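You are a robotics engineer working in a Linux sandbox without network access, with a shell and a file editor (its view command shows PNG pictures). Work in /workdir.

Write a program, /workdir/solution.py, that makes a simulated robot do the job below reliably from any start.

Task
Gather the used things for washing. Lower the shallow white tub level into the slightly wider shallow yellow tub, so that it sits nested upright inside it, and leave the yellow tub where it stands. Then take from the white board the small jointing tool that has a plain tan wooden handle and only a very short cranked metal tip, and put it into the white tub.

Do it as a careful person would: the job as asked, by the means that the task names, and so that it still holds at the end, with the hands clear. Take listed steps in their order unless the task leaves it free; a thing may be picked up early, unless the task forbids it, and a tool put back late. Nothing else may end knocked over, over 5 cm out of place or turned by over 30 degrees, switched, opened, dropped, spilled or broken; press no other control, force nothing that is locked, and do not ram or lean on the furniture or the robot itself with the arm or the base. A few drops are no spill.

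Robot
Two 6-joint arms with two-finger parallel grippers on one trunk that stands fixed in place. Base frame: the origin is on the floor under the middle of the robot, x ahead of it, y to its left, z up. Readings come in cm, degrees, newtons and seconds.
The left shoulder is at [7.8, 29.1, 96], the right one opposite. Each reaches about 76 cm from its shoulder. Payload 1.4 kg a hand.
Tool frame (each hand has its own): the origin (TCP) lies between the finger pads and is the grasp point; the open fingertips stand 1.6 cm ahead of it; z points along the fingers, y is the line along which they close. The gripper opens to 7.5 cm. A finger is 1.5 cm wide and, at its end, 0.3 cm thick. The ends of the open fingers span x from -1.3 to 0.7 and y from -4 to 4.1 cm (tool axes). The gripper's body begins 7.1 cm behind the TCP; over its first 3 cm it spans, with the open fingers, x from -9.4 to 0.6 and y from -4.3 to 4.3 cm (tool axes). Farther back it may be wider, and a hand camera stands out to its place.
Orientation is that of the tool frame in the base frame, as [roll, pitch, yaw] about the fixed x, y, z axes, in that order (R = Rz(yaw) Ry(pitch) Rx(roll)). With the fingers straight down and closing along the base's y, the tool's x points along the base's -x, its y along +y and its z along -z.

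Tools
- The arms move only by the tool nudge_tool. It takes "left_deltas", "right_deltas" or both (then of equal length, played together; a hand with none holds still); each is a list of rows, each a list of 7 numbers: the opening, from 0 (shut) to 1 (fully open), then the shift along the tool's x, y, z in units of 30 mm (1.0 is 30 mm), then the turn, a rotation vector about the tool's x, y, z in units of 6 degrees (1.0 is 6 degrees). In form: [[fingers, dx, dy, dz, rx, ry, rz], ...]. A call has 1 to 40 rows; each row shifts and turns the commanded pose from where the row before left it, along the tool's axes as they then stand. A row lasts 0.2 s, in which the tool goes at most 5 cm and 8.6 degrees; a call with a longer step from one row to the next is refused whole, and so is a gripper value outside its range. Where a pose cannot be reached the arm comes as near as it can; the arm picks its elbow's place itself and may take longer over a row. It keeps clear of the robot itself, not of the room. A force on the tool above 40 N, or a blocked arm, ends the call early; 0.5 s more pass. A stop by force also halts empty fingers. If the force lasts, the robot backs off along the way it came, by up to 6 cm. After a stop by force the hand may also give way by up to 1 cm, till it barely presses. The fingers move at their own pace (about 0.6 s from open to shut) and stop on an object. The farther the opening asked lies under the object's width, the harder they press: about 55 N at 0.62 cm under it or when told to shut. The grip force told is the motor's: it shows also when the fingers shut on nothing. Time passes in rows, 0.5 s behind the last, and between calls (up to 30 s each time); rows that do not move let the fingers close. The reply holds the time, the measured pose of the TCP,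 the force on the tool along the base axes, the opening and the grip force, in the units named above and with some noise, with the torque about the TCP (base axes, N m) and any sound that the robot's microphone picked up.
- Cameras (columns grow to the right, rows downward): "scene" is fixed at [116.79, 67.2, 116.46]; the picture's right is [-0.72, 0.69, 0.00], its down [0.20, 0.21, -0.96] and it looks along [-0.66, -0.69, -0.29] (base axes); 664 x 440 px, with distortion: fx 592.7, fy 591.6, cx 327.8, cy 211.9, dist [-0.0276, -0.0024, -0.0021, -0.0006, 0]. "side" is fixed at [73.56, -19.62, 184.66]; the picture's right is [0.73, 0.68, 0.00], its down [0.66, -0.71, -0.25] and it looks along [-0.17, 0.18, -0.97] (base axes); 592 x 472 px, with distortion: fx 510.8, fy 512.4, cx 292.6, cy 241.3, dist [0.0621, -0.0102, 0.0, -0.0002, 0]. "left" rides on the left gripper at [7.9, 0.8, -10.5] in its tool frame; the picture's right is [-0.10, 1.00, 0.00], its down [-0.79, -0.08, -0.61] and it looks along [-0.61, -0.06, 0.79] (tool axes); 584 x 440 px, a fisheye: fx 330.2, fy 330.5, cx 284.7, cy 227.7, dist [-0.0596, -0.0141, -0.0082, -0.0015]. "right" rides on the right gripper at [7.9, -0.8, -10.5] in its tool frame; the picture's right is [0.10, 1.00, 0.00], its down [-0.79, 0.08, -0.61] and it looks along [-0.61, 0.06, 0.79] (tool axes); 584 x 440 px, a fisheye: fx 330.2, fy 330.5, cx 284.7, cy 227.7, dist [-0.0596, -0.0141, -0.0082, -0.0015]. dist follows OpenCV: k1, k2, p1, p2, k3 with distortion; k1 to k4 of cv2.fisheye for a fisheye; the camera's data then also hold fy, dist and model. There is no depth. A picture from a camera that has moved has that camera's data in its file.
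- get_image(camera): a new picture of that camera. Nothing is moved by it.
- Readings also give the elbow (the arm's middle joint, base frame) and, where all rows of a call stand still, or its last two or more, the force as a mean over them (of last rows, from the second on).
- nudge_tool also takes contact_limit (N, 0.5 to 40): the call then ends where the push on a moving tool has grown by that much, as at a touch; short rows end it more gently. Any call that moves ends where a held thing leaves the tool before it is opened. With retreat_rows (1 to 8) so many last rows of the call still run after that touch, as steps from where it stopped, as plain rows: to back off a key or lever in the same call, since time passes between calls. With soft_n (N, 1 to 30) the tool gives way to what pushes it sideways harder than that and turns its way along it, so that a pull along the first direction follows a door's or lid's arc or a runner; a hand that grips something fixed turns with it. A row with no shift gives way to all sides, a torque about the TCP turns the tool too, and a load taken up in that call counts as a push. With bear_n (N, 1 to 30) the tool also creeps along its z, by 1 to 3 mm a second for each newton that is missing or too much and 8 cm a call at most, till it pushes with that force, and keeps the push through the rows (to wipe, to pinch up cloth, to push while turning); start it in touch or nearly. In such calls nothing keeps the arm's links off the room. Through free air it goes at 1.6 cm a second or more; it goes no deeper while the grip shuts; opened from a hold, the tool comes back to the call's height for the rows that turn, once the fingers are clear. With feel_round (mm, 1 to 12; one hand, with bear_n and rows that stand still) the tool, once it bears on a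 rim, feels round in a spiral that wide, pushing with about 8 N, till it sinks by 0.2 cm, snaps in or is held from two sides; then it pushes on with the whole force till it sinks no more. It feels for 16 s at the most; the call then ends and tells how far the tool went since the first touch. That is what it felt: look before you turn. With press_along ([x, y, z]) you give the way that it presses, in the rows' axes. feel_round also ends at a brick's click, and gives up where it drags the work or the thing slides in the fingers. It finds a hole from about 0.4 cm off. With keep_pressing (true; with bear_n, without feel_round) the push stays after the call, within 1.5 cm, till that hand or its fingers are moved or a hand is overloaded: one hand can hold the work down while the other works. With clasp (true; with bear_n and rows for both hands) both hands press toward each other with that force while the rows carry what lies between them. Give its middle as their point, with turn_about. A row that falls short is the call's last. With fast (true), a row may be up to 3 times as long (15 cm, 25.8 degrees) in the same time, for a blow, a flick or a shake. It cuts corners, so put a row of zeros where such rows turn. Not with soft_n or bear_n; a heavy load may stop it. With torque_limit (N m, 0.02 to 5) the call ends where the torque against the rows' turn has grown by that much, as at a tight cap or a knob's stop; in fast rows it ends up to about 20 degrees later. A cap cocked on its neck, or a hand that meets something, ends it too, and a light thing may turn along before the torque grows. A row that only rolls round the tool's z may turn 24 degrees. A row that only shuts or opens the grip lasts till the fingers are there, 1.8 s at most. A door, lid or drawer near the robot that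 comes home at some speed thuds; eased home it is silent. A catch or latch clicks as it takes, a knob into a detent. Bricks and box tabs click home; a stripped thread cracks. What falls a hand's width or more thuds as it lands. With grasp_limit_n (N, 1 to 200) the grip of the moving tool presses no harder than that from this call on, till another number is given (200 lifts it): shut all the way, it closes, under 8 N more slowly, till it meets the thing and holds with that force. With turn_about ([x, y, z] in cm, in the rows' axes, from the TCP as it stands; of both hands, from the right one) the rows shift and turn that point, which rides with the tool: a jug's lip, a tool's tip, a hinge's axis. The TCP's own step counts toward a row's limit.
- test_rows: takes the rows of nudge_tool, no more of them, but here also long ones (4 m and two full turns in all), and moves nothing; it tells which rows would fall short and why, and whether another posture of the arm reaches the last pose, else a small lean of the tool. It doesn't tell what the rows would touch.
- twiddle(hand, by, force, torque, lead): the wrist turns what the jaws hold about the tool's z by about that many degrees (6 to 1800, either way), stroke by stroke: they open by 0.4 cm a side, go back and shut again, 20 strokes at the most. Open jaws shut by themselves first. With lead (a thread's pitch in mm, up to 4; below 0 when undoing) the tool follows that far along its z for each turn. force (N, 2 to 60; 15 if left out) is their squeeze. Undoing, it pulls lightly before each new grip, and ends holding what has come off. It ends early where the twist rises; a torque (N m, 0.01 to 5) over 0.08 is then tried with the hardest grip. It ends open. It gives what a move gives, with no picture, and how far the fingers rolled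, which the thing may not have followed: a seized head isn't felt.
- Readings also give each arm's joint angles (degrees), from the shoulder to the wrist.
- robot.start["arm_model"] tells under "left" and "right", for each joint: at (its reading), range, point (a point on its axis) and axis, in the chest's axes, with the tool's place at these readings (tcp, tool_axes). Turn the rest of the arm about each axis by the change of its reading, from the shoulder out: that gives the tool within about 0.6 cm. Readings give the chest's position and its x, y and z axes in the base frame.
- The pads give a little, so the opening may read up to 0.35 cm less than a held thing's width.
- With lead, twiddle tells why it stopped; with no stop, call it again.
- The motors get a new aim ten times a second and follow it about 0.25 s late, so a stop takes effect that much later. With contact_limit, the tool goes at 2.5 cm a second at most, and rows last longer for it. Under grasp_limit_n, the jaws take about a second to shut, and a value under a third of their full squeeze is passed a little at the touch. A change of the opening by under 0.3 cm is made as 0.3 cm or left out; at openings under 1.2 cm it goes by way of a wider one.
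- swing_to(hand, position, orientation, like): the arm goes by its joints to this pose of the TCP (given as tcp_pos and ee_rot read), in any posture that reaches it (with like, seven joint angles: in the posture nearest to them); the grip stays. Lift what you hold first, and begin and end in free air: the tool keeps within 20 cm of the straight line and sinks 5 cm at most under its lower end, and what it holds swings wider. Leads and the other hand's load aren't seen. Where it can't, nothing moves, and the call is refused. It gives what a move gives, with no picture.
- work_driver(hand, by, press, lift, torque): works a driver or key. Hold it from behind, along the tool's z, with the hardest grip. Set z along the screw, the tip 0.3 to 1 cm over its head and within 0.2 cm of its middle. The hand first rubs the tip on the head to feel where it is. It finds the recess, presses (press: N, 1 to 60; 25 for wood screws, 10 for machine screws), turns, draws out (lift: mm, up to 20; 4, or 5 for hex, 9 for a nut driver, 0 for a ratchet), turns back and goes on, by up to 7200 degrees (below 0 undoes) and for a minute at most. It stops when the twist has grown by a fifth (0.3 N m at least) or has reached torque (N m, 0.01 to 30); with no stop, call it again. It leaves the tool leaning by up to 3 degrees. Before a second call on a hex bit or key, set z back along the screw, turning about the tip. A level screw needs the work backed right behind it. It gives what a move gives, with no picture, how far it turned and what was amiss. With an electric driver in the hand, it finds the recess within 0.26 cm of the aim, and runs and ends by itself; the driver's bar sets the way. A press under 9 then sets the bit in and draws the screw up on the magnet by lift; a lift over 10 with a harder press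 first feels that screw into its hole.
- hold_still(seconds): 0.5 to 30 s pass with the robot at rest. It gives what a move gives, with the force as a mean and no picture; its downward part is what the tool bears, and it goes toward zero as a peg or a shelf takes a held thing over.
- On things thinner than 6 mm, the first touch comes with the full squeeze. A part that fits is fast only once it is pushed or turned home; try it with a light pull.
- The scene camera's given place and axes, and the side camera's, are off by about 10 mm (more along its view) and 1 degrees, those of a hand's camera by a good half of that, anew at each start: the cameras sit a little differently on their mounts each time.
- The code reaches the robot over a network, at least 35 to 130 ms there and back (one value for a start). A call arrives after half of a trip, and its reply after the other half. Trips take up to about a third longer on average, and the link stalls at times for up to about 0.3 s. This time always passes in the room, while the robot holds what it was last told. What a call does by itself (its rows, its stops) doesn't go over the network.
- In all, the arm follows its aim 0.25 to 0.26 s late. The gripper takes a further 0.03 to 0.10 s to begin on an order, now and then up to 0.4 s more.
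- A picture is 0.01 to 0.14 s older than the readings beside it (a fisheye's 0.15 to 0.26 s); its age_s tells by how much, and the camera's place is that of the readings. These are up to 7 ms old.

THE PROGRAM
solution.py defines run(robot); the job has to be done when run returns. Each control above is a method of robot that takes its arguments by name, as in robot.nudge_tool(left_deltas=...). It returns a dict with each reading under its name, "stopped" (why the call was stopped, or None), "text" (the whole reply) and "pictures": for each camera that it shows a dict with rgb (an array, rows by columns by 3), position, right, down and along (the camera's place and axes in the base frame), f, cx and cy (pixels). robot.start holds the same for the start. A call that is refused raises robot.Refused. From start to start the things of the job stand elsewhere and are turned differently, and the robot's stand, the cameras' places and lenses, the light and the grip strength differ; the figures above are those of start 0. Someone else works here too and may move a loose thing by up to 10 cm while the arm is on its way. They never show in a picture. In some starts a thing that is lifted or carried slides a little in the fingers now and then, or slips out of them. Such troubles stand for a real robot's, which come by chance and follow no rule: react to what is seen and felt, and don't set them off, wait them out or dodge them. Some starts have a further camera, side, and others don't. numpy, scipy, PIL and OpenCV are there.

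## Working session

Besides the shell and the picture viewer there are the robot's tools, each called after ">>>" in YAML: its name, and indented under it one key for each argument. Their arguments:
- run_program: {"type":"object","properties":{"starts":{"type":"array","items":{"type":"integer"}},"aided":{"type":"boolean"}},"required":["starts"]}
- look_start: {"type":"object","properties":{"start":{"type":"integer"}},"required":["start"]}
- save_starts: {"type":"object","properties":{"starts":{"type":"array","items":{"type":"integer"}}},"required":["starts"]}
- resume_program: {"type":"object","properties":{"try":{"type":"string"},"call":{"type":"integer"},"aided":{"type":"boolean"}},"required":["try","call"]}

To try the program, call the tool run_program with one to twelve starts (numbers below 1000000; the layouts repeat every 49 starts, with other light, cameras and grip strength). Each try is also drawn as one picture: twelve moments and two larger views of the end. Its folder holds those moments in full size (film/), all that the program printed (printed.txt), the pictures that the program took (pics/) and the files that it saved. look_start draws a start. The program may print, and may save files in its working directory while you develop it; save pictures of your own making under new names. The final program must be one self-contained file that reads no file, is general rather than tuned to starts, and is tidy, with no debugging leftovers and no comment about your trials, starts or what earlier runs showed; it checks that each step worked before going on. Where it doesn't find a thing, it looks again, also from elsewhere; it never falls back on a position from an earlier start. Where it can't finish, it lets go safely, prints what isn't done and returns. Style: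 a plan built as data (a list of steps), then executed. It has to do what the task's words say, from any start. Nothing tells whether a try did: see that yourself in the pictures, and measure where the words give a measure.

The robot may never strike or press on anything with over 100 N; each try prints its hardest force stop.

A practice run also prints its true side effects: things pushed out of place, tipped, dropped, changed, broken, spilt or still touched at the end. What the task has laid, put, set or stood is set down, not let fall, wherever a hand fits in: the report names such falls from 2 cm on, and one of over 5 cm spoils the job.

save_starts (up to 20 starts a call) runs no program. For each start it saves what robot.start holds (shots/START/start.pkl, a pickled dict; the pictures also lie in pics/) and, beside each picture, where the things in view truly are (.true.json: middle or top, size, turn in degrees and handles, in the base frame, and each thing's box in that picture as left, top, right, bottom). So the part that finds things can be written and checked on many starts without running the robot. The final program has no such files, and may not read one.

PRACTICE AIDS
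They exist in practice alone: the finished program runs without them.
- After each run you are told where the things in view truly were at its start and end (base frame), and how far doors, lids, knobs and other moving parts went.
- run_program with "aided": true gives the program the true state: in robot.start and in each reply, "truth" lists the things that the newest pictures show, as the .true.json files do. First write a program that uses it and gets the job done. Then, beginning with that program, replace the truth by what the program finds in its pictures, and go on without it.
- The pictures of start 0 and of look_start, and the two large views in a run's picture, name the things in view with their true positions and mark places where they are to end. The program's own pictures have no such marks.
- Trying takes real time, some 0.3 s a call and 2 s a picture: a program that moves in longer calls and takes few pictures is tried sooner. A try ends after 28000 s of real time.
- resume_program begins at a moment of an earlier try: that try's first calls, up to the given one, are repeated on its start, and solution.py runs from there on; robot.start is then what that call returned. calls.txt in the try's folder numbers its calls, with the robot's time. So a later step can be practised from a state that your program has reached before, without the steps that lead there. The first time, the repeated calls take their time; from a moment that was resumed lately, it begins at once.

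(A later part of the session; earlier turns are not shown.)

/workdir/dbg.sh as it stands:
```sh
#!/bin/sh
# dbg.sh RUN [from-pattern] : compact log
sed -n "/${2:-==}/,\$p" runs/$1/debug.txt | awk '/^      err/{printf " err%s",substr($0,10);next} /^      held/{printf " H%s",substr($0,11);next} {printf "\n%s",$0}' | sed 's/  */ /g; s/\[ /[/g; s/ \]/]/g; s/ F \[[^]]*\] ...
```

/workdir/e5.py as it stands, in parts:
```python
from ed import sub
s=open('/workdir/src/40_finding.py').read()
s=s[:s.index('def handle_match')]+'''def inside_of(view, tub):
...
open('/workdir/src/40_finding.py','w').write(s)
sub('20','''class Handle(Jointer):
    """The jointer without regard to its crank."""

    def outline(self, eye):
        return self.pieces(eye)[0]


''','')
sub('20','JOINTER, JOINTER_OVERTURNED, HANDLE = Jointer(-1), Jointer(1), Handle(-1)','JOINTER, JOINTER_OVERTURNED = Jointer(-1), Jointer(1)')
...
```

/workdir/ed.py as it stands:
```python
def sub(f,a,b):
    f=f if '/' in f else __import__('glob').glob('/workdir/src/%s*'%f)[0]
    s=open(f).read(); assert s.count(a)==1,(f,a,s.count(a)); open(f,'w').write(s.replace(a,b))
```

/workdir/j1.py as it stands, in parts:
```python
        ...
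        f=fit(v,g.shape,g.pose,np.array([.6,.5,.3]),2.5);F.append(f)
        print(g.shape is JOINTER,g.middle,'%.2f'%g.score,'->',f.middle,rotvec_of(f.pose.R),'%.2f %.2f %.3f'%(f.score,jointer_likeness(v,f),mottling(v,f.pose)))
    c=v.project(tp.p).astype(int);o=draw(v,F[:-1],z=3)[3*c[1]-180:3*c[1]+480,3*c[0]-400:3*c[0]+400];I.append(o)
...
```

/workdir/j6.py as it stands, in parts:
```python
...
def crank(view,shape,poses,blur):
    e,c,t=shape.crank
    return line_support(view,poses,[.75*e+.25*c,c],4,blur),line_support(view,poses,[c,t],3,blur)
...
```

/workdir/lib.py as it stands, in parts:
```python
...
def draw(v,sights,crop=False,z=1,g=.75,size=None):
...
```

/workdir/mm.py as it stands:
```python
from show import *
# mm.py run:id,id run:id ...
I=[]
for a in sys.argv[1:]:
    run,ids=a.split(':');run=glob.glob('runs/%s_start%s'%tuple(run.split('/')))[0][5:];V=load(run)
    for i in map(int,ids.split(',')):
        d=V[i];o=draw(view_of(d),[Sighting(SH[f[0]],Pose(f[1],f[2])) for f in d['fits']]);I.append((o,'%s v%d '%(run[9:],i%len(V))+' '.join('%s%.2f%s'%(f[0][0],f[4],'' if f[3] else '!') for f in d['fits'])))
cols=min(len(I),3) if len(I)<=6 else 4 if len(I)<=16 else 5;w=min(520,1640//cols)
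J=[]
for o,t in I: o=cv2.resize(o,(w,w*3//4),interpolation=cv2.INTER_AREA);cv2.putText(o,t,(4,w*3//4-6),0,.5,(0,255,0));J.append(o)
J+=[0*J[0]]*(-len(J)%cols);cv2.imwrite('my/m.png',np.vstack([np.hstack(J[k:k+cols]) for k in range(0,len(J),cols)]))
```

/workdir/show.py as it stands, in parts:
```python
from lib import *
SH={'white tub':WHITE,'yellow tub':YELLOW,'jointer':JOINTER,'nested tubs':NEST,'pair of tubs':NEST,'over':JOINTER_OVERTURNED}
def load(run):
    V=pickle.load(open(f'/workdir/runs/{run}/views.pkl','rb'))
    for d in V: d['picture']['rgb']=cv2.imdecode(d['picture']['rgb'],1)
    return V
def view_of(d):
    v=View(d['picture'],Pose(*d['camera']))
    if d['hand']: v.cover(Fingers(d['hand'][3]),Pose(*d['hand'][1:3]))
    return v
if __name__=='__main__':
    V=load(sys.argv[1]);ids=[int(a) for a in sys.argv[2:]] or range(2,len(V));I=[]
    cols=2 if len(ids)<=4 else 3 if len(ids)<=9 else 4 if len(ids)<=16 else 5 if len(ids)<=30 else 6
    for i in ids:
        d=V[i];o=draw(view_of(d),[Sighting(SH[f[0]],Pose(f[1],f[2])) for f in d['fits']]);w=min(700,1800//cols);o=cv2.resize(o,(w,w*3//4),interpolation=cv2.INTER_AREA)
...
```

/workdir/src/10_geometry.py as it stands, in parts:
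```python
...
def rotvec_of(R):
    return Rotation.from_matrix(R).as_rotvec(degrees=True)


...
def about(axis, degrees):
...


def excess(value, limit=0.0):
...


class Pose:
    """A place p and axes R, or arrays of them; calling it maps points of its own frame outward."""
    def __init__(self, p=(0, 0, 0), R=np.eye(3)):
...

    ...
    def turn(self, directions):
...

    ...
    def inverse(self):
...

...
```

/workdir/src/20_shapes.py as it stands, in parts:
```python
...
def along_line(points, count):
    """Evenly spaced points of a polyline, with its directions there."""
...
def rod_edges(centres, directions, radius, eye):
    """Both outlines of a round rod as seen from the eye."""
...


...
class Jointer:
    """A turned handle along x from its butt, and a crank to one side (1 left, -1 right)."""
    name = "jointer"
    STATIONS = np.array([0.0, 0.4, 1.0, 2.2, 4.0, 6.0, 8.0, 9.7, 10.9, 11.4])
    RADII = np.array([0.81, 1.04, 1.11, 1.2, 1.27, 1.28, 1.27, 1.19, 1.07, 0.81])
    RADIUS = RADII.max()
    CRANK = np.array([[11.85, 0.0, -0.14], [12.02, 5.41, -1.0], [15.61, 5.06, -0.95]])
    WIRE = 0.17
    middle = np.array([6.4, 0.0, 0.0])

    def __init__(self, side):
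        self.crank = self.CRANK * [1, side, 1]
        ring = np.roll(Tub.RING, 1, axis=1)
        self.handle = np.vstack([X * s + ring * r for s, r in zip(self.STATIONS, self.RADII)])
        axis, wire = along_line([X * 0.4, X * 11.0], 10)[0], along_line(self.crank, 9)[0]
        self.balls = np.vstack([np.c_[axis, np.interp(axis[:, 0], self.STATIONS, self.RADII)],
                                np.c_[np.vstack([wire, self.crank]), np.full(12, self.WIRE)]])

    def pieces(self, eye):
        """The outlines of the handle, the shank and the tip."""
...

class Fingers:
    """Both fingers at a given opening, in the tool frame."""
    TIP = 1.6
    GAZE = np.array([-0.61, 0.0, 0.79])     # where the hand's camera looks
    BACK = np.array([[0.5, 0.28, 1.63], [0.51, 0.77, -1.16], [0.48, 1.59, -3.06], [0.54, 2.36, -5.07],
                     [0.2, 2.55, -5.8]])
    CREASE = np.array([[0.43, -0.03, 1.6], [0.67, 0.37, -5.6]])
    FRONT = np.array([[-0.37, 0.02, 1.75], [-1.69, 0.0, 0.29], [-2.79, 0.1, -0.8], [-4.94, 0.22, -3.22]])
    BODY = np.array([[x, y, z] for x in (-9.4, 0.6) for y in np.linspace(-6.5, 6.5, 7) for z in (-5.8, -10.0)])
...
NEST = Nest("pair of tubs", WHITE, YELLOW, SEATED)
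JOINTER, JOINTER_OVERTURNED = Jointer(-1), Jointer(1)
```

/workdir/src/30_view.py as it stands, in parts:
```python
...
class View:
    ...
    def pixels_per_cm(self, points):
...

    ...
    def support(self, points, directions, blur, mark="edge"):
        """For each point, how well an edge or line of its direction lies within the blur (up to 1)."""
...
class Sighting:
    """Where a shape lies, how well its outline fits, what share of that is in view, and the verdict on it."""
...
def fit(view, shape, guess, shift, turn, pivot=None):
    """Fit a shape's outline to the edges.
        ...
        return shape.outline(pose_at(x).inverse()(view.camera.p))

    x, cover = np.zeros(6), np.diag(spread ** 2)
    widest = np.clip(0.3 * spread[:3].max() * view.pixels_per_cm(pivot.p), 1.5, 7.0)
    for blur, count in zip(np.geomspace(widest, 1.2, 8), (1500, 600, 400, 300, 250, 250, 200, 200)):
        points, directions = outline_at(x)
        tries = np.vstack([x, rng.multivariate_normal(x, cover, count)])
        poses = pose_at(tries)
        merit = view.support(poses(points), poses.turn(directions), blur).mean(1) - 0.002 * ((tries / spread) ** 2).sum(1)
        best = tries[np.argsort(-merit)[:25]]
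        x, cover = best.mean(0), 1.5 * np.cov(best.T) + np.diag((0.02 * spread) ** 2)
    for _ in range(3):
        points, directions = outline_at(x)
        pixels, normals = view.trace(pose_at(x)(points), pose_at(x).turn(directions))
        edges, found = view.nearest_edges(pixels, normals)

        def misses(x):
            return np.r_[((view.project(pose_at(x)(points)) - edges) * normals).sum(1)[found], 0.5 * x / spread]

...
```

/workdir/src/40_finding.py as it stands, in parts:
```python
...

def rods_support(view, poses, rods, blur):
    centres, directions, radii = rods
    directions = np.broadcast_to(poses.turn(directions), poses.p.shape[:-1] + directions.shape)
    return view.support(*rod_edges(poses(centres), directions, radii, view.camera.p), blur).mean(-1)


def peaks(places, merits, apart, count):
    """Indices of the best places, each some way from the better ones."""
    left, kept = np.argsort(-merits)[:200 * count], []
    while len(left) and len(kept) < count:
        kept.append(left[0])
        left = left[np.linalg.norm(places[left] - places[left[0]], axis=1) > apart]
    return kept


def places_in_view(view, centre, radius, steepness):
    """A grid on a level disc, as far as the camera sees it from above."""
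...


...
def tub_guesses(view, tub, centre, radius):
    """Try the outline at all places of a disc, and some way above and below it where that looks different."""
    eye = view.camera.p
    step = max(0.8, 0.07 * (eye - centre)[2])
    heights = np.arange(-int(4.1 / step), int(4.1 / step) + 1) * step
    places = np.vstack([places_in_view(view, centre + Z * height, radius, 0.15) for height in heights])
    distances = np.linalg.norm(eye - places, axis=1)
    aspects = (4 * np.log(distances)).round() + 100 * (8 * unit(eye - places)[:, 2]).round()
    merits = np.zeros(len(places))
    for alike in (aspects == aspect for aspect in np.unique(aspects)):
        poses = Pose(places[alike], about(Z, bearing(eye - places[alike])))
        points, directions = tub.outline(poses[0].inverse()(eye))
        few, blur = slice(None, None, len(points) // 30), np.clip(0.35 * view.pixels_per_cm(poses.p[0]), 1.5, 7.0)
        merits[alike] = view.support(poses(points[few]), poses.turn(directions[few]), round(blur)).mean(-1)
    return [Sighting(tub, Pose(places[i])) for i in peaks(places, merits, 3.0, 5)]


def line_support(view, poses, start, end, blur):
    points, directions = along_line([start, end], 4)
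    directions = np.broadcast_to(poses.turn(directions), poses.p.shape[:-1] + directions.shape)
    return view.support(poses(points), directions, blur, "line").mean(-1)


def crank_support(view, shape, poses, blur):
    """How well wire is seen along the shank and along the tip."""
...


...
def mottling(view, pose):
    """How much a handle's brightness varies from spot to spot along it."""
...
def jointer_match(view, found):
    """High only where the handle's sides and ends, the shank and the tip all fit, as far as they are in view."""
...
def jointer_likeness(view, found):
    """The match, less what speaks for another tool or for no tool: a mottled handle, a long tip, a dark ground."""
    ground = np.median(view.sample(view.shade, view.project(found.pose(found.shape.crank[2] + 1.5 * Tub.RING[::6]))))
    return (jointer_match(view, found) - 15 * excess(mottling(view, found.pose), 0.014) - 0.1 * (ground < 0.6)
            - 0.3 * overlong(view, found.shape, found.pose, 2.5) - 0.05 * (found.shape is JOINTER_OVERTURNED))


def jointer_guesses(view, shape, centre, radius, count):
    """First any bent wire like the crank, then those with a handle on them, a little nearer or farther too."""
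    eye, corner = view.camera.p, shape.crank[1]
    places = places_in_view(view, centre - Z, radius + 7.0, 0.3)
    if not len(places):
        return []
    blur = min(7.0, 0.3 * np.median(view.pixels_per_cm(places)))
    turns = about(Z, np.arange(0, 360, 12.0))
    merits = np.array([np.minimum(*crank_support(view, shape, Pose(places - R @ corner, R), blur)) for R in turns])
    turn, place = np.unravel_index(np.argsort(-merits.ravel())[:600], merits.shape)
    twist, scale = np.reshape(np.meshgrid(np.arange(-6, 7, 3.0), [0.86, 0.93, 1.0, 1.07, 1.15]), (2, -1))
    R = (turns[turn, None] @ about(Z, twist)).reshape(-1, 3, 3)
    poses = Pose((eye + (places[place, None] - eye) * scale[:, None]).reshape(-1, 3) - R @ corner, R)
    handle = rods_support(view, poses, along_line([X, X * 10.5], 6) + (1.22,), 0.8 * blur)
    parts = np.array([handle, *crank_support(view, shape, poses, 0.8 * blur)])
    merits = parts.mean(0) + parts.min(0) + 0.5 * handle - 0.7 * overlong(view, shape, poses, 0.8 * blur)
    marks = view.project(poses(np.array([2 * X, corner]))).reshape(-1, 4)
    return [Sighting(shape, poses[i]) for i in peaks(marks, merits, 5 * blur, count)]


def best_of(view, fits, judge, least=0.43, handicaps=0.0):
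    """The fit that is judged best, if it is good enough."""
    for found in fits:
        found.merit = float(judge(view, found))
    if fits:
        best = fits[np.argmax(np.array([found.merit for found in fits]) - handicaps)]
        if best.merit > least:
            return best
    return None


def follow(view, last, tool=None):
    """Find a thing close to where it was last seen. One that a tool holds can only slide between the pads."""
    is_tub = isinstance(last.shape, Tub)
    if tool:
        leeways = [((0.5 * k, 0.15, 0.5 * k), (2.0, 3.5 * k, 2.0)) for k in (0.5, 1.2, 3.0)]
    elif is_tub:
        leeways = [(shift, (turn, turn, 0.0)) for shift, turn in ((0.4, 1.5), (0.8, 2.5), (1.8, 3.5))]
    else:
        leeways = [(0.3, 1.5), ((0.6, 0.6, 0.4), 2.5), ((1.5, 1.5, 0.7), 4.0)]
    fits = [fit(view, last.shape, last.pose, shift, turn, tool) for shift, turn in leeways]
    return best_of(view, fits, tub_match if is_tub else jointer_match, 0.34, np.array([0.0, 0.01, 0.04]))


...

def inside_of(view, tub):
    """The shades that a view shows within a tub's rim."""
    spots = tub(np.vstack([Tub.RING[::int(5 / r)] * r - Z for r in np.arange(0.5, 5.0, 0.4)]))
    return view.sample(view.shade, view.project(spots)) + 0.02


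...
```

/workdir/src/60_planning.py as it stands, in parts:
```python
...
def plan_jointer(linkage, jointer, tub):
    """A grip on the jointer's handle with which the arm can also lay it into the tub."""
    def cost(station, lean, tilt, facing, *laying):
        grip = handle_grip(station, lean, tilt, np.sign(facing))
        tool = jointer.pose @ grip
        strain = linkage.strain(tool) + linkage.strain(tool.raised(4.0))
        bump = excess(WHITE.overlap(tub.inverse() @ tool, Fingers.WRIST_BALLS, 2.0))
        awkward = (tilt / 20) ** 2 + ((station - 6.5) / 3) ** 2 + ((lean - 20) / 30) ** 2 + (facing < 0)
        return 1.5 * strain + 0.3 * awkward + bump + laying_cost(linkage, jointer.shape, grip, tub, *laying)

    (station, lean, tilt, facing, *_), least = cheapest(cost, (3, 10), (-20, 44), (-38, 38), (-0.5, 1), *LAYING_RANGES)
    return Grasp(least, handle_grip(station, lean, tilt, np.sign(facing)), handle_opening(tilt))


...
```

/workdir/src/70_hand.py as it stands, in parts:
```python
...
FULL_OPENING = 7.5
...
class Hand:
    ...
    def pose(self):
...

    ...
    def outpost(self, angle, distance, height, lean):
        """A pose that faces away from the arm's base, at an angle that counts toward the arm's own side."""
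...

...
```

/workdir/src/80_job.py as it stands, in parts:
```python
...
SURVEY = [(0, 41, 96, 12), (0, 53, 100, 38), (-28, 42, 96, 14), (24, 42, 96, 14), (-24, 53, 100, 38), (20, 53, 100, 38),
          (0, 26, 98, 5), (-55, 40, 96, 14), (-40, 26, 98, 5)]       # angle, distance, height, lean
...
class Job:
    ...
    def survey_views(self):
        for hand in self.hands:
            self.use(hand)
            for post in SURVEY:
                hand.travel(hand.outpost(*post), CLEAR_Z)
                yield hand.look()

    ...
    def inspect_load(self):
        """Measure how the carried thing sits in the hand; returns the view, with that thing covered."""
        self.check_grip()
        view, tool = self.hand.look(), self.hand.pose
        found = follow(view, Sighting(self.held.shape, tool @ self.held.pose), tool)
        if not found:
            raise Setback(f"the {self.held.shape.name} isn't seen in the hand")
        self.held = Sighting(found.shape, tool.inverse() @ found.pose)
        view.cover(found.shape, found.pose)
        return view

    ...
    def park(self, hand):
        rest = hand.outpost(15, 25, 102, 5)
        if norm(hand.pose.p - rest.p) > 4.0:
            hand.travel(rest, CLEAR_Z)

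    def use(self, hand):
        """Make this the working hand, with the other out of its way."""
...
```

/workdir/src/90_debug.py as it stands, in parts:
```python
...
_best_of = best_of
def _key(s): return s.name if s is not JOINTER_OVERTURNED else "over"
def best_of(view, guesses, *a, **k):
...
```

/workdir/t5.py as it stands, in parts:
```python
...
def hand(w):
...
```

```bash
cd /workdir && cat > sb.sh <<'E'
#!/bin/sh
./dbg.sh $1 "==" ${4:-125} | grep -v "^ plan [0-9]\{3,\}" | grep -B${2:-7} -m${3:-3} SETBACK | sed 's/ g [0-9.]*//; s/ of [0-9]* / /; s/ like//'
E
for s in 41 18 45; do echo "### $s"; ./sb.sh 021_start$s 9 1; done; echo "### 8"; ./sb.sh 021_start8 14 2
```

```text
### 41
 #44 t105 r n4 [62.9 -19 80.2] w 5.4 err [-0.1 0.1 -0.2] 0.7 m 3.3 53
 v20 jointer OK 0.59 sc 0.67 seen 0.78 [60.6 -19.9 79.5] [-1 -2 15] mot 0.034
 #46 t108 r n2 [63 -19.2 80.1] w 2.38 
 v21 jointer OK 0.68 sc 0.62 seen 0.82 [60.6 -19.8 79.5] [-0 -2 16] mot 0.042 H [2.5 -0 -0.7] [-2 -151 -5]
 #48 t110 r n3 [61.9 -19.3 82.9] w 2.38 err [-0.6 -0 -1.3] 1.8 m 3.0 48
 v22 jointer OK 0.56 sc 0.63 seen 0.81 [59.4 -20 82.3] [2 0 16] mot 0.052 H [2.5 -0 -0.7] [-1 -152 -3]
== lay it into the white tub
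 plan 1.8 [98 37.3 -33.1 0.7 1.6]
 #50 t114 r n27 [59.1 -19.8 91.5] w 0.0 stopped in row 6 (right hand): the held thing left the tool; the commanded pos
SETBACK stopped in row 6 (right hand): the held thing left the tool; the commanded pose is now the measured one
### 18
 #77 t162 r n4 [60.9 -23 79.9] w 5.39 err [0.2 0.1 -0] 0.4 m 3.8 49
 v28 jointer OK 0.69 sc 0.74 seen 0.68 [61.2 -22.9 79.1] [-3 -1 17] mot 0.029
 #79 t165 r n2 [60.9 -23.1 79.7] w 2.46 
 v29 jointer OK 0.62 sc 0.62 seen 0.59 [61.2 -23 79.1] [-3 -0 17] mot 0.067 H [0 -0 0.6] [-1 -154 -6]
 #81 t167 r n3 [60.5 -23.2 83.5] w 2.46 err [-0.3 -0.1 -0.3] 0.9 m 3.0 43
 v30 jointer OK 0.38 sc 0.56 seen 0.61 [60.9 -23.1 82.9] [-0 -0 17] mot 0.057 H [-0.1 -0 0.7] [-1 -156 -2]
== lay it into the white tub
 plan 0.3 [49.7 28.8 -7.9 0.9 0.5]
 #83 t170 r n21 [58.5 -23 90.2] w 0.0 stopped in row 5 (right hand): the held thing left the tool; the commanded pose 
SETBACK stopped in row 5 (right hand): the held thing left the tool; the commanded pose is now the measured one
### 45
 v22 jointer OK 0.70 sc 0.73 seen 0.70 [54 -30.2 79.1] [0 2 16] mot 0.035
 #64 t136 r n2 [53.8 -30.4 79.7] w 2.44 
 v23 jointer OK 0.65 sc 0.72 seen 0.50 [54.1 -30.4 79] [-3 1 16] mot 0.053 H [-0.1 -0 0.7] [-2 -166 -6]
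 #66 t138 r n3 [53.7 -30.4 83.3] w 2.44 err [-0.1 -0 -0.4] 0.7 m 4.8 34
 v24 jointer OK 0.64 sc 0.72 seen 0.49 [53.9 -30.3 82.6] [-3 1 16] mot 0.058 H [-0.1 -0 0.8] [-2 -167 -6]
== lay it into the white tub
 plan 0.2 [55.2 28.8 -18.8 0.9 0.5]
 #68 t145 r n23 [38.3 2.3 90.4] w 2.42 err [-0.2 -0.4 -0.6] 1.4 m 18.4 61
 v25 jointer NO 0.20 sc 0.34 seen 1.00 [39.8 2.6 86.2] [-20 5 50] mot 0.003
SETBACK the jointer isn't seen in the hand
### 8
 #75 t178 r n2 [61 -25.1 80.3] w 3.6 err [-0 0.3 0.6] 0.6 m 1.5 37
 v28 jointer OK 0.52 sc 0.59 seen 0.77 [58.4 -26.9 79.1] [-7 6 14] mot 0.021
 v28 jointer NO 0.32 sc 0.42 seen 1.00 [65.6 -38.3 80.1] [3 -0 -9] mot 0.011
 #77 t183 r n1 [61 -25.2 80.3] w 3.6 err [-0.3 0.5 0.7] 1.0 m 1.3 36
 #78 t184 r n1 [61.1 -25.2 80.2] w 3.62 err [-0.3 0.5 0.6] 1.0 m 1.3 36
 #79 t186 r n1 [61.1 -25.2 80.2] w 3.62 err [-0.2 0.4 0.7] 0.9 m 1.3 36
 v29 jointer OK 0.54 sc 0.59 seen 0.78 [58.4 -27 79.1] [-8 6 14] mot 0.022
 v29 jointer OK 0.46 sc 0.61 seen 0.75 [57.5 -27.2 79.2] [-1 1 16] mot 0.018
 #81 t190 r n1 [61.1 -25.3 80.2] w 3.62 err [-0.2 0.5 0.7] 0.9 m 1.3 37
 #82 t191 r n1 [61.1 -25.3 80.2] w 3.62 err [-0.2 0.4 0.6] 0.8 m 1.3 37
 #83 t192 r n1 [61.1 -25.4 80.2] w 3.62 err [-0.2 0.4 0.6] 0.7 m 1.3 37
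 v30 jointer OK 0.52 sc 0.57 seen 0.76 [58.4 -27.2 79] [-8 6 14] mot 0.022
 v30 jointer NO 0.34 sc 0.38 seen 0.81 [61.7 -41.1 78] [0 6 -3] mot 0.009
 #85 t197 r n2 [61.6 -26.1 80.3] w 2.95 stopped in row 1 (right hand): the force on the tool passed its limit at 40 N (
SETBACK the fingers don't hold the jointer
--
 v37 jointer OK 0.54 sc 0.58 seen 0.75 [58.2 -26.9 79.1] [-7 6 17] mot 0.019
 v37 over NO 0.36 sc 0.49 seen 0.61 [70.1 -29.2 81.4] [-1 -4 138] mot 0.016
 #110 t249 r n2 [61.1 -25.4 80.2] w 3.58 ['stops so far: 1, the hardest at 40 N'] err [-0.2 0 0.7] 0.6 m 1.7 40
 #111 t250 r n1 [61.1 -25.4 80.2] w 3.58 ['stops so far: 1, the hardest at 40 N'] err [-0.2 0 0.6] 0.5 m 1.7 40
 #112 t251 r n1 [61.1 -25.4 80.2] w 3.56 ['stops so far: 1, the hardest at 40 N'] err [-0.1 0 0.6] 0.7 m 1.7 40
 v38 jointer OK 0.53 sc 0.57 seen 0.75 [58.3 -26.9 79] [-7 6 17] mot 0.016
 v38 jointer NO 0.34 sc 0.55 seen 0.79 [71.2 -30.7 78.5] [5 -7 136] mot 0.003
 #114 t255 r n2 [61.2 -25.3 80.3] w 2.63 stopped in row 1 (right hand): the force on the tool passed its limit at 40 N 
 v39 jointer OK 0.57 sc 0.60 seen 0.74 [58.8 -27 79.2] [-10 7 19] mot 0.020 H [3.1 -0.3 0.5] [-1 -154 26]
 #116 t257 r n3 [60 -25.3 84.4] w 2.21 ['stops so far: 2, the hardest at 40 N'] err [-0.2 0.1 0.1] 0.6 m 1.9 35
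 v40 jointer OK 0.71 sc 0.67 seen 0.70 [57.6 -26.9 83.3] [-12 8 20] mot 0.018 H [3 -0.3 0.5] [-3 -154 23]
== lay it into the white tub
 plan 1.8 [105.2 38.1 -28.4 0.8 2]
 #118 t260 r n30 [57 -25.8 91.2] w 0.0 stopped in row 4 (right hand): the held thing left the tool; the commanded pose
SETBACK stopped in row 4 (right hand): the held thing left the tool; the commanded pose is now the measured one
```

```bash
cd /workdir && ./dbg.sh 021_start41 "== lay" 120 | grep -E "^ v|==|SETB" | head -24; ./dbg.sh 021_start45 "== lay" 120 | sed -n '6,22p'; python mm.py 021/45:24,25,27 021/41:24,25,26 021/18:32,33,34
```

```text
== lay it into the white tub
SETBACK stopped in row 6 (right hand): the held thing left the tool; the commanded pose is now the measured one
== see that it lies in the tub
 v23 pair of tubs OK of 5 like 0.64 sc 0.71 seen 1.00 [52.5 25.3 83.6] [3 2 -0] col 1.19
SETBACK the white tub still looks empty
== find the jointer
 v24 jointer NO of 10 like 0.36 sc 0.56 seen 1.00 [85.3 20.8 80.7] [0 2 122] mot 0.008
 v25 jointer OK of 10 like 0.45 sc 0.58 seen 1.00 [109.1 -11.9 78.2] [11 14 147] mot 0.004
 v26 over NO of 10 like 0.32 sc 0.48 seen 1.00 [38.5 62.7 74.6] [-7 -7 48] mot 0.002
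 v27 jointer OK of 10 like 0.50 sc 0.59 seen 1.00 [111.4 -11 79.2] [7 16 155] mot 0.005
 v28 jointer NO of 10 like 0.38 sc 0.42 seen 1.00 [78 -22 75.9] [-4 2 140] mot 0.006
 v29 jointer NO of 10 like 0.39 sc 0.56 seen 1.00 [119.9 -9.9 75.3] [5 12 152] mot 0.007
 v30 over NO of 10 like 0.24 sc 0.58 seen 1.00 [63.3 33.1 75] [5 0 28] mot 0.001
 v31 jointer NO of 10 like 0.33 sc 0.51 seen 1.00 [127.6 12.6 75.2] [2 17 -113] mot 0.001
 v32 jointer NO of 10 like 0.41 sc 0.50 seen 1.00 [80 -24.5 76] [-22 10 112] mot 0.011
 v33 jointer NO of 10 like 0.39 sc 0.42 seen 1.00 [70.2 -13.3 77.5] [6 -11 -57] mot 0.005
 v34 jointer NO of 10 like 0.32 sc 0.50 seen 1.00 [103.9 -17.7 75.1] [1 3 5] mot 0.008
 v35 over NO of 10 like 0.41 sc 0.62 seen 1.00 [103.6 27.9 78.3] [-6 -0 -16] mot 0.005
 v36 jointer OK of 10 like 0.43 sc 0.65 seen 1.00 [115.6 4 74.6] [-2 7 2] mot 0.002
 v37 jointer NO of 10 like 0.28 sc 0.35 seen 1.00 [96.3 9.4 82.7] [7 -1 130] mot 0.007
 v38 jointer NO of 10 like 0.30 sc 0.52 seen 1.00 [114 6.5 75.2] [-1 5 28] mot 0.006
 v39 jointer OK of 10 like 0.45 sc 0.57 seen 1.00 [55.3 -19.9 78.7] [4 -2 4] mot 0.007
 v40 over NO of 10 like 0.22 sc 0.46 seen 1.00 [74.9 -6.2 75.8] [-26 -2 -124] mot 0.013
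 v41 jointer NO of 10 like 0.36 sc 0.49 seen 1.00 [85.8 -16.4 79.2] [3 1 50] mot 0.016
SETBACK the jointer isn't seen in the hand
 #70 t153 r n31 [55.8 -30.7 84] w 2.42 g 56.4 err [1.9 -0.2 2.3] 5.6 m 5.3 37
 #71 t156 r n6 [54.3 -30.9 80.4] w 2.38 g 57.4 err [0.5 -0.4 0.4] 1.5 m 5.7 41
 #72 t157 r n1 [54.3 -30.8 80.4] w 2.38 g 56.7 err [0.5 -0.4 0.4] 1.3 m 5.7 41
 #73 t158 r n2 [54.3 -30.8 80.4] w 2.38 g 56.9 err [0.4 -0.3 0.4] 1.3 m 5.7 41
 #74 t160 r n2 [53.4 -30.2 79.5] w 3.88 g 1.4 
 #75 t162 r n8 [51.6 -30 83.2] w 3.88 g 0.1 err [-1.4 0.4 -2.2] 5.4 m 4.8 31
 #76 t164 r n3 [51.6 -30.1 86.8] w 3.88 g 0.0 err [-0.1 0.1 0.3] 0.5 m 3.6 21
== see that it lies in the tub
 plan 0.2 [17.7 25.7 0.3]
 plan 0.0 [8 25 0]
 #77 t167 r n10 [30.6 -36.4 102.2] w 3.88 g 0.0 err [0.4 0.1 0.2] 1.5 m 12.2 8
 #78 t171 l n12 [40.8 8.4 96.1] w 7.48 g 0.1 err [-0.4 -0.1 0.3] 0.9 m 4.7 14
 v26 pair of tubs OK of 5 like 0.64 sc 0.71 seen 1.00 [43.7 7.7 83.9] [3 -1 -0] col 1.12
SETBACK the white tub still looks empty
== find the jointer
 #80 t176 l n12 [30.5 36.2 101.6] w 7.48 g 0.0 err [0.4 -0.3 -0.4] 0.7 m 12.2 8
```

View /workdir/my/m.png

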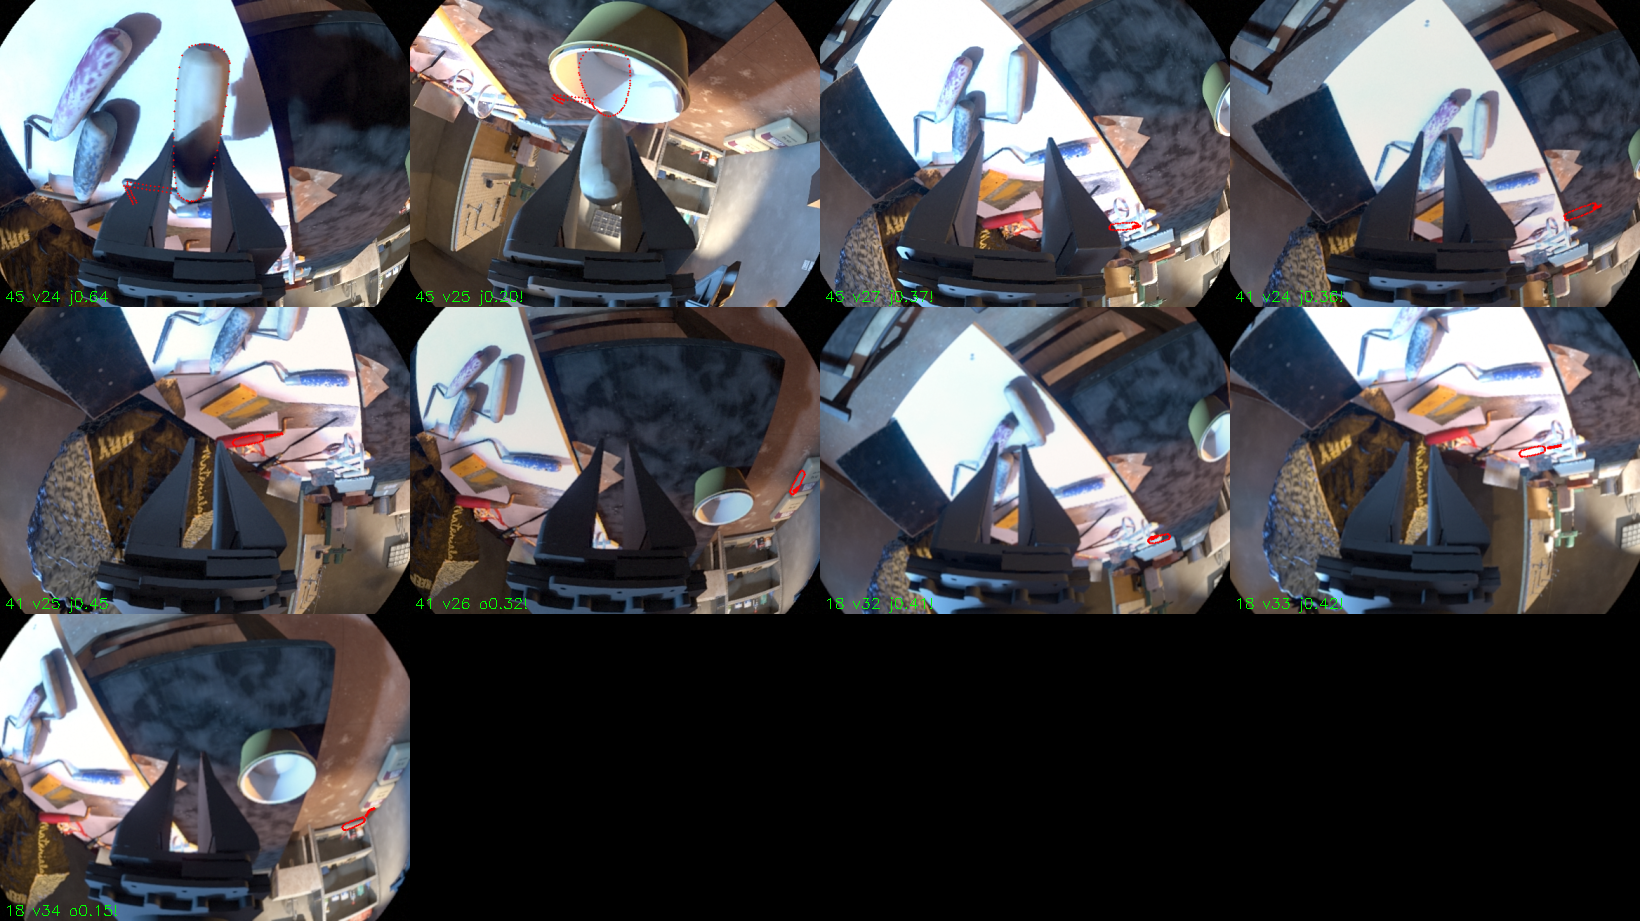

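```bash
cd /workdir && ./dbg.sh 021_start41 "==" 135 | grep -v "^ plan [0-9]\{3,\}" | tail -42 | sed 's/ g [0-9.]*//; s/ of [0-9]* / /; s/ like//' | head -36; grep -h "out of reach" runs/021_start41/debug.txt | cut -c100-330;  python mm.py 021/41:43,44,46,47,48,49 021/8:26,28,42,43,44,48
```

```text
 v42 over OK 0.45 sc 0.76 seen 1.00 [116 30.2 74.2] [-7 3 -29] mot 0.005
SETBACK can't find the jointer
== find the jointer
 #97 t300 r n6 [47.2 -30.1 95.4] w 7.49 err [0.2 -0.1 -0.6] 0.6 m 6.2 20
 v43 jointer OK 0.52 sc 0.60 seen 0.92 [61.6 -20.9 78.5] [0 1 11] mot 0.005
 plan 0.2 [18.4 26.2 0.9]
 plan 2.0 [39.5 31.9 -1.4]
 #99 t307 r n6 [55.5 -20.8 91.5] w 7.49 err [0.2 -0 0.6] 0.8 m 3.0 27
 v44 jointer OK 0.50 sc 0.60 seen 1.00 [59.2 -20.8 79.7] [3 1 10] mot 0.008
== pick up the jointer
 plan 2.5 [9 26.3 7.3 0.5 2.1 37.8 28.7 0.4 -0.3]
 plan 15.4 [3.1 39.4 -38 0.7 7.7 25 39.2 1.3 0.9]
 #101 t312 r n4 [55.1 -22.2 90] w 7.49 err [0.1 -0 -0.4] 0.8 m 6.9 45
 v45 jointer OK 0.48 sc 0.61 seen 0.99 [59.3 -21.1 79.7] [3 -1 10] mot 0.009
 v45 jointer OK 0.47 sc 0.57 seen 1.00 [61.5 -20.5 77.9] [-0 -3 10] mot 0.009
 #103 t318 r n9 [61.5 -21.2 83.8] w 5.21 err [-0.1 -0 -0] 0.3 m 2.6 43
 v46 jointer OK 0.42 sc 0.60 seen 0.85 [59.4 -20.9 79.6] [3 0 11] mot 0.030
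 v46 jointer NO 0.13 sc 0.56 seen 0.85 [59.2 -21 79.6] [-2 -2 10] mot 0.032
 #105 t323 r n4 [61.8 -20.5 80.5] w 5.21 err [0.1 0.1 0.2] 0.4 m 3.2 49
 v47 jointer OK 0.57 sc 0.64 seen 0.78 [59.5 -20.9 79.6] [-4 1 12] mot 0.034
 v47 jointer NO 0.21 sc 0.34 seen 0.82 [70.7 -16.9 78.6] [-4 4 58] mot 0.011
 #107 t328 r n2 [61.7 -20.5 80.3] w 2.35 
 v48 jointer OK 0.57 sc 0.55 seen 0.79 [59.6 -20.9 79.5] [-4 1 12] mot 0.035 H [2.3 0 -0.3] [-4 -152 -15]
 #109 t331 r n3 [60.9 -20.6 83.8] w 2.35 err [-0.1 0 -0.5] 1.0 m 3.0 44
 v49 jointer OK 0.58 sc 0.55 seen 0.79 [58.8 -21 83.1] [-5 1 12] mot 0.030 H [2.3 0 -0.3] [-4 -152 -16]
== lay it into the white tub
 plan 1.6 [93.9 38 -41.1 0.7 1.6]
 #111 t338 r n27 [49.7 19.4 93.2] w 2.33 err [-0.5 -0.1 -0.5] 1.1 m 7.6 66
 v50 jointer OK 0.55 sc 0.64 seen 0.77 [50.2 18.1 90.9] [8 -54 74] mot 0.016 H [2.6 -0 -0.3] [-3 -154 -8]
 v50 pair of tubs OK 0.57 sc 0.57 seen 0.59 [52.1 26.1 85.6] [5 1 -0] col 1.12
 v50 pair of tubs OK 0.49 sc 0.56 seen 0.59 [52.1 26.2 85.6] [5 1 0] col 1.12
 #113 t344 r n7 [49.8 23.5 93.5] w 2.33 the arm can't reach that far ['right hand out of reach, approached as far as the arm can
SETBACK the arm can't reach that far
 #114 t345 r n37 [49.8 23.4 93.7] w 2.33 the arm can't reach that far ['right hand out of reach, approached as far as the arm ca
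 #116 t358 r n60 [61.5 -20.1 80.8] w 2.33 err [-0.2 0.4 0.2] 1.3 m 3.0 49
 #117 t360 r n1 [61.8 -20.4 80.8] w 2.33 err [0.1 0.2 0.1] 0.8 m 3.0 49
right hand out of reach, approached as far as the arm can: row 4 (row 4: the arm would meet the other arm; short by 0.7 cm and 1.0 degrees)']
['right hand out of reach, approached as far as the arm can: row 1 (row 1: the arm would meet the other arm; short by 0.8 cm and 0.0 degrees)']
```

View /workdir/my/m.png

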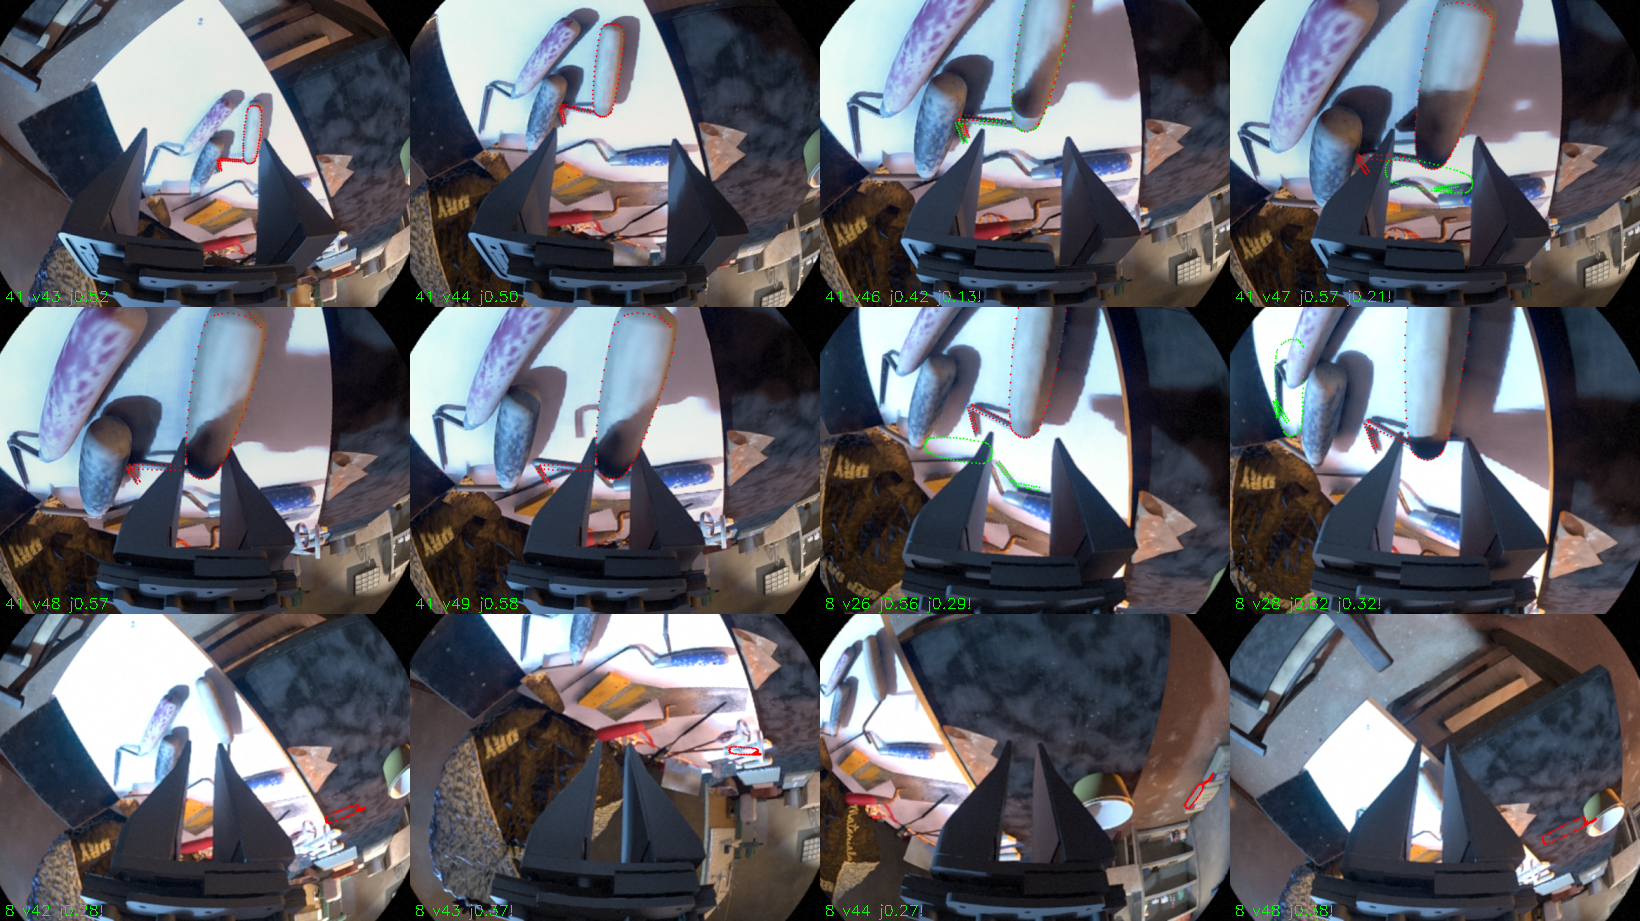

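```bash
cd /workdir && cat > e7.py <<'E'
from ed import sub
sub('20','''    """A turned handle along x from its butt, and a crank to one side (1 left, -1 right)."""''','''    """A turned handle along x from its butt, and a crank that is rolled up from the right by some degrees."""''')
sub('20','''[[11.85, 0.0, -0.14], [12.02, 5.41, -1.0], [15.61, 5.06, -0.95]]''','''[[11.85, 0.0, -0.14], [12.02, -5.41, -1.0], [15.61, -5.06, -0.95]]''')
sub('20','''    def __init__(self, side):
        self.crank = self.CRANK * [1, side, 1]
''','''    def __init__(self, roll):
        self.roll, self.crank = roll, self.CRANK @ about(X, roll)
''')
sub('20','''class Fingers:''','''class Handle(Jointer):
    """The jointer without regard to its crank."""

    def outline(self, eye):
        return self.pieces(eye)[0]


class Fingers:''')
sub('20','JOINTER, JOINTER_OVERTURNED = Jointer(-1), Jointer(1)','''JOINTER, HANDLE = Jointer(0), Handle(0)
ROLLED_JOINTERS = [Jointer(roll) for roll in range(0, 201, 10)]''')
sub('30','0.5 * x / spread]','4.0 * x / spread]')
sub('30','- 0.002 * (','- 0.003 * (')
s=open('/workdir/src/40_finding.py').read()
def rep(a,b,new):
    global s
    i=s.index(a);j=s.index(b,i);s=s[:i]+new+s[j:]
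rep('def follow(','def inside_of','''def follow(view, last):
    """Find a thing close to where it was last seen."""
    if isinstance(last.shape, Tub):
        leeways = [(shift, (turn, turn, 0.0)) for shift, turn in ((0.4, 1.5), (0.8, 2.5), (1.8, 3.5))]
    else:
        leeways = [(0.3, 1.0), ((0.4, 0.7, 0.5), 1.5), ((1.5, 1.5, 0.7), 4.0)]
    fits = [fit(view, last.shape, last.pose, shift, turn) for shift, turn in leeways]
    return best_of(view, fits, match, 0.34, np.array([0.0, 0.01, 0.06]))


def follow_held(view, held, tool):
    """Find a thing in the hand, where it may have slid and swivelled between the pads."""
    def fitted(swivel, leeway):
        guess = tool @ Pose(R=about(Y, swivel)) @ held.pose
        return fit(view, held.shape, guess, (0.5 * leeway, 0.15, 0.5 * leeway), (2.0, 3.5 * leeway, 2.0), tool)

    fits, handicaps = [fitted(0, leeway) for leeway in (0.5, 1.2, 2.5)], [0.0, 0.01, 0.04]
    if max(match(view, found) for found in fits) < 0.55:
        fits, handicaps = fits + [fitted(swivel, 2.0) for swivel in (-60, -45, -30, -15, 15, 30, 45, 60)], handicaps + 8 * [0.08]
    return best_of(view, fits, match, 0.34, np.array(handicaps))


def search(view, shape, centre, radius):
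    """Look for a thing that rests about level, with its middle on a disc."""
    if isinstance(shape, Tub):
        fits = [fit(view, shape, pose, 0.8, (3.5, 3.5, 0)) for pose in tub_guesses(view, shape, centre, radius)]
        return best_of(view, fits, tub_likeness)
    fits = [fit(view, JOINTER, pose, (0.6, 0.5, 0.3), 2.5) for pose in crank_guesses(view, centre, radius)]
    if max((jointer_likeness(view, found) for found in fits), default=0.0) < 0.55:
        fits += [with_crank(view, pose) for pose in handle_guesses(view, centre, radius)]
    return best_of(view, fits, jointer_likeness)


''')
rep('def best_of(','def best_of(','''def handle_guesses(view, centre, radius):
    """Any plain rod as thick and as long as the handle, near the camera."""
    places = places_in_view(view, centre, radius, 0.5)
    if not len(places):
        return []
    blur = min(7.0, 0.3 * np.median(view.pixels_per_cm(places)))
    turns = about(Z, np.arange(0, 180, 7.5))
    merits = np.array([handle_support(view, Pose(places - R @ HANDLE.middle, R), blur) for R in turns])
    R = turns[merits.argmax(0)]
    poses = Pose(places - R @ HANDLE.middle, R)
    fits = [fit(view, HANDLE, poses[i], (1.2, 0.5, 1.2), (0, 6, 4)) for i in peaks(places, merits.max(0), 2.5, 10)]
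    fits.sort(key=lambda found: 15 * excess(mottling(view, found.pose), 0.014) - found.score * found.seen)
    return [found.pose for found in fits[:3]]


def with_crank(view, handle):
    """The jointer whose crank stands off either end of a handle where wire is best seen."""
    ways = [(shape, pose) for pose in (handle, handle @ Pose(X * Jointer.STATIONS[-1], about(Z, 180)))
            for shape in ROLLED_JOINTERS]
    merits = [sum(crank_support(view, shape, pose, 4.0)) for shape, pose in ways]
    fits = [fit(view, *ways[i], 0.3, (5.0, 2.5, 2.5)) for i in np.argsort(merits)[-3:]]
    return max(fits, key=lambda found: jointer_match(view, found))


def match(view, found):
    return (tub_match if isinstance(found.shape, Tub) else jointer_match)(view, found)


''')
rep('def rods_support(','def peaks(','')
rep('def line_support(','def line_support(','''def handle_support(view, poses, blur):
    centres, directions = along_line([X, X * 10.5], 6)
    directions = np.broadcast_to(poses.turn(directions), poses.p.shape[:-1] + directions.shape)
    return view.support(*rod_edges(poses(centres), directions, 1.22, view.camera.p), blur).mean(-1)


''')
open('/workdir/src/40_finding.py','w').write(s)
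sub('40','return [Sighting(tub, Pose(places[i])) for i','return [Pose(places[i]) for i')
sub('40','''def jointer_guesses(view, shape, centre, radius, count):''','''def crank_guesses(view, centre, radius):''')
sub('40','''    eye, corner = view.camera.p, shape.crank[1]
''','''    eye, shape, corner = view.camera.p, JOINTER, JOINTER.crank[1]
''')
sub('40','rods_support(view, poses, along_line([X, X * 10.5], 6) + (1.22,), 0.8 * blur)','handle_support(view, poses, 0.8 * blur)')
sub('40','return [Sighting(shape, poses[i]) for i in peaks(marks, merits, 5 * blur, count)]','return [poses[i] for i in peaks(marks, merits, 5 * blur, 8)]')
sub('40','0.05 * (found.shape is JOINTER_OVERTURNED))','0.03 * (found.shape.roll > 0))')
sub('60','(3, 10), (-20, 44)','(3, 9.2), (-20, 44)')
sub('80','follow(view, Sighting(self.held.shape, tool @ self.held.pose), tool)','follow_held(view, self.held, tool)')
sub('80','hand.outpost(15, 25, 102, 5)','hand.outpost(40, 25, 102, 5)')
sub('80','''            self.use(hand)
            for post in SURVEY:
''','''            self.use(hand)
            hand.opening = FULL_OPENING
            for post in SURVEY:
''')
sub('90','def _key(s): return s.name if s is not JOINTER_OVERTURNED else "over"','def _key(s): return s.name + (str(s.roll) if getattr(s, "roll", 0) else "")')
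E
python e7.py; sed -i "s/'over':JOINTER_OVERTURNED}/'over':Jointer(160),**{'jointer%d'%j.roll:j for j in ROLLED_JOINTERS}}/" show.py; cat > r1.py <<'E'
from show import *
np.set_printoptions(precision=1,suppress=True,linewidth=170)
I=[]
def add(v,g,t):
    if g: print(t,getattr(g.shape,'roll',''),g.middle,rotvec_of(g.pose.R),'%.2f %.2f'%(g.score,g.merit))
    else: print(t,None)
    I.append(cv2.resize(draw(v,[g]),(400,300),interpolation=cv2.INTER_AREA));cv2.putText(I[-1],t,(2,12),0,.45,(0,255,0))
V=load('021_start8');f=V[25]['fits'][0];last=Sighting(JOINTER,Pose(f[1],f[2]));print(last.middle)
for b in (26,27,28,29):
    v=view_of(V[b]);last=follow(v,last);add(v,last,'8/%d'%b)
V=load('021_start45');f=V[24]['fits'][0];held=Sighting(JOINTER,Pose(*V[24]['hand'][1:3]).inverse()@Pose(f[1],f[2]))
v=view_of(V[25]);T=Pose(*V[25]['hand'][1:3]);g=follow_held(v,held,T);add(v,g,'45/25');h=T.inverse()@g.pose;print(h(JOINTER.middle),rotvec_of(h.R@held.pose.R.T))
for run,ids,c in (('021_start8',(42,44),(55,-27,79)),('021_start18',(32,34),(58,-23,79)),('021_start41',(24,26),(59,-20,79)),('021_start45',(27,),(54,-30,79))):
    V=load(run)
    for i in ids:
        v=view_of(V[i]);t=time.time();add(v,search(v,JOINTER,np.array(c,float),15),run[9:]+'/%d'%i)
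print(time.time()-t)
I+=[0*I[0]]*(-len(I)%4);cv2.imwrite('my/m.png',np.vstack([np.hstack(I[k:k+4]) for k in range(0,len(I),4)]))
E
OMP_NUM_THREADS=1 python r1.py
```

```text
[ 57.3 -26.9  79.4]
8/26 0 [ 57.4 -26.8  79.5] [-1.8  2.6 15.7] 0.60 0.51
8/27 0 [ 57.5 -26.7  79.5] [-1.9  2.5 15.6] 0.62 0.48
8/28 0 [ 57.5 -27.1  79.3] [-1.9  2.1 15.5] 0.63 0.52
8/29 0 [ 57.6 -27.2  79.2] [-2.   1.9 15.4] 0.63 0.53
45/25 0 [38.5  3.  89. ] [-22.7   9.6  45.2] 0.42 0.37
[0.5 0.6 1.4] [ 1.3 49.3  0.5]
8/42 110 [ 64.7 -34.4  80.1] [ 15.1   0.1 172. ] 0.61 0.44
8/44 80 [ 55.9 -27.6  78.8] [-6.1  2.2 27. ] 0.59 0.51
18/32 None
18/34 60 [ 72.9 -32.6  79. ] [  6.   -9.1 169.8] 0.61 0.52
41/24 130 [ 60.6 -20.8  77.4] [  -7.3  -14.4 -166.8] 0.63 0.63
41/26 0 [ 73.8 -26.7  75. ] [  0.1  -0.1 163.3] 0.45 0.46
45/27 0 [ 54.3 -30.2  78.6] [0.9 2.4 1.4] 0.70 0.53
5.6814234256744385
```

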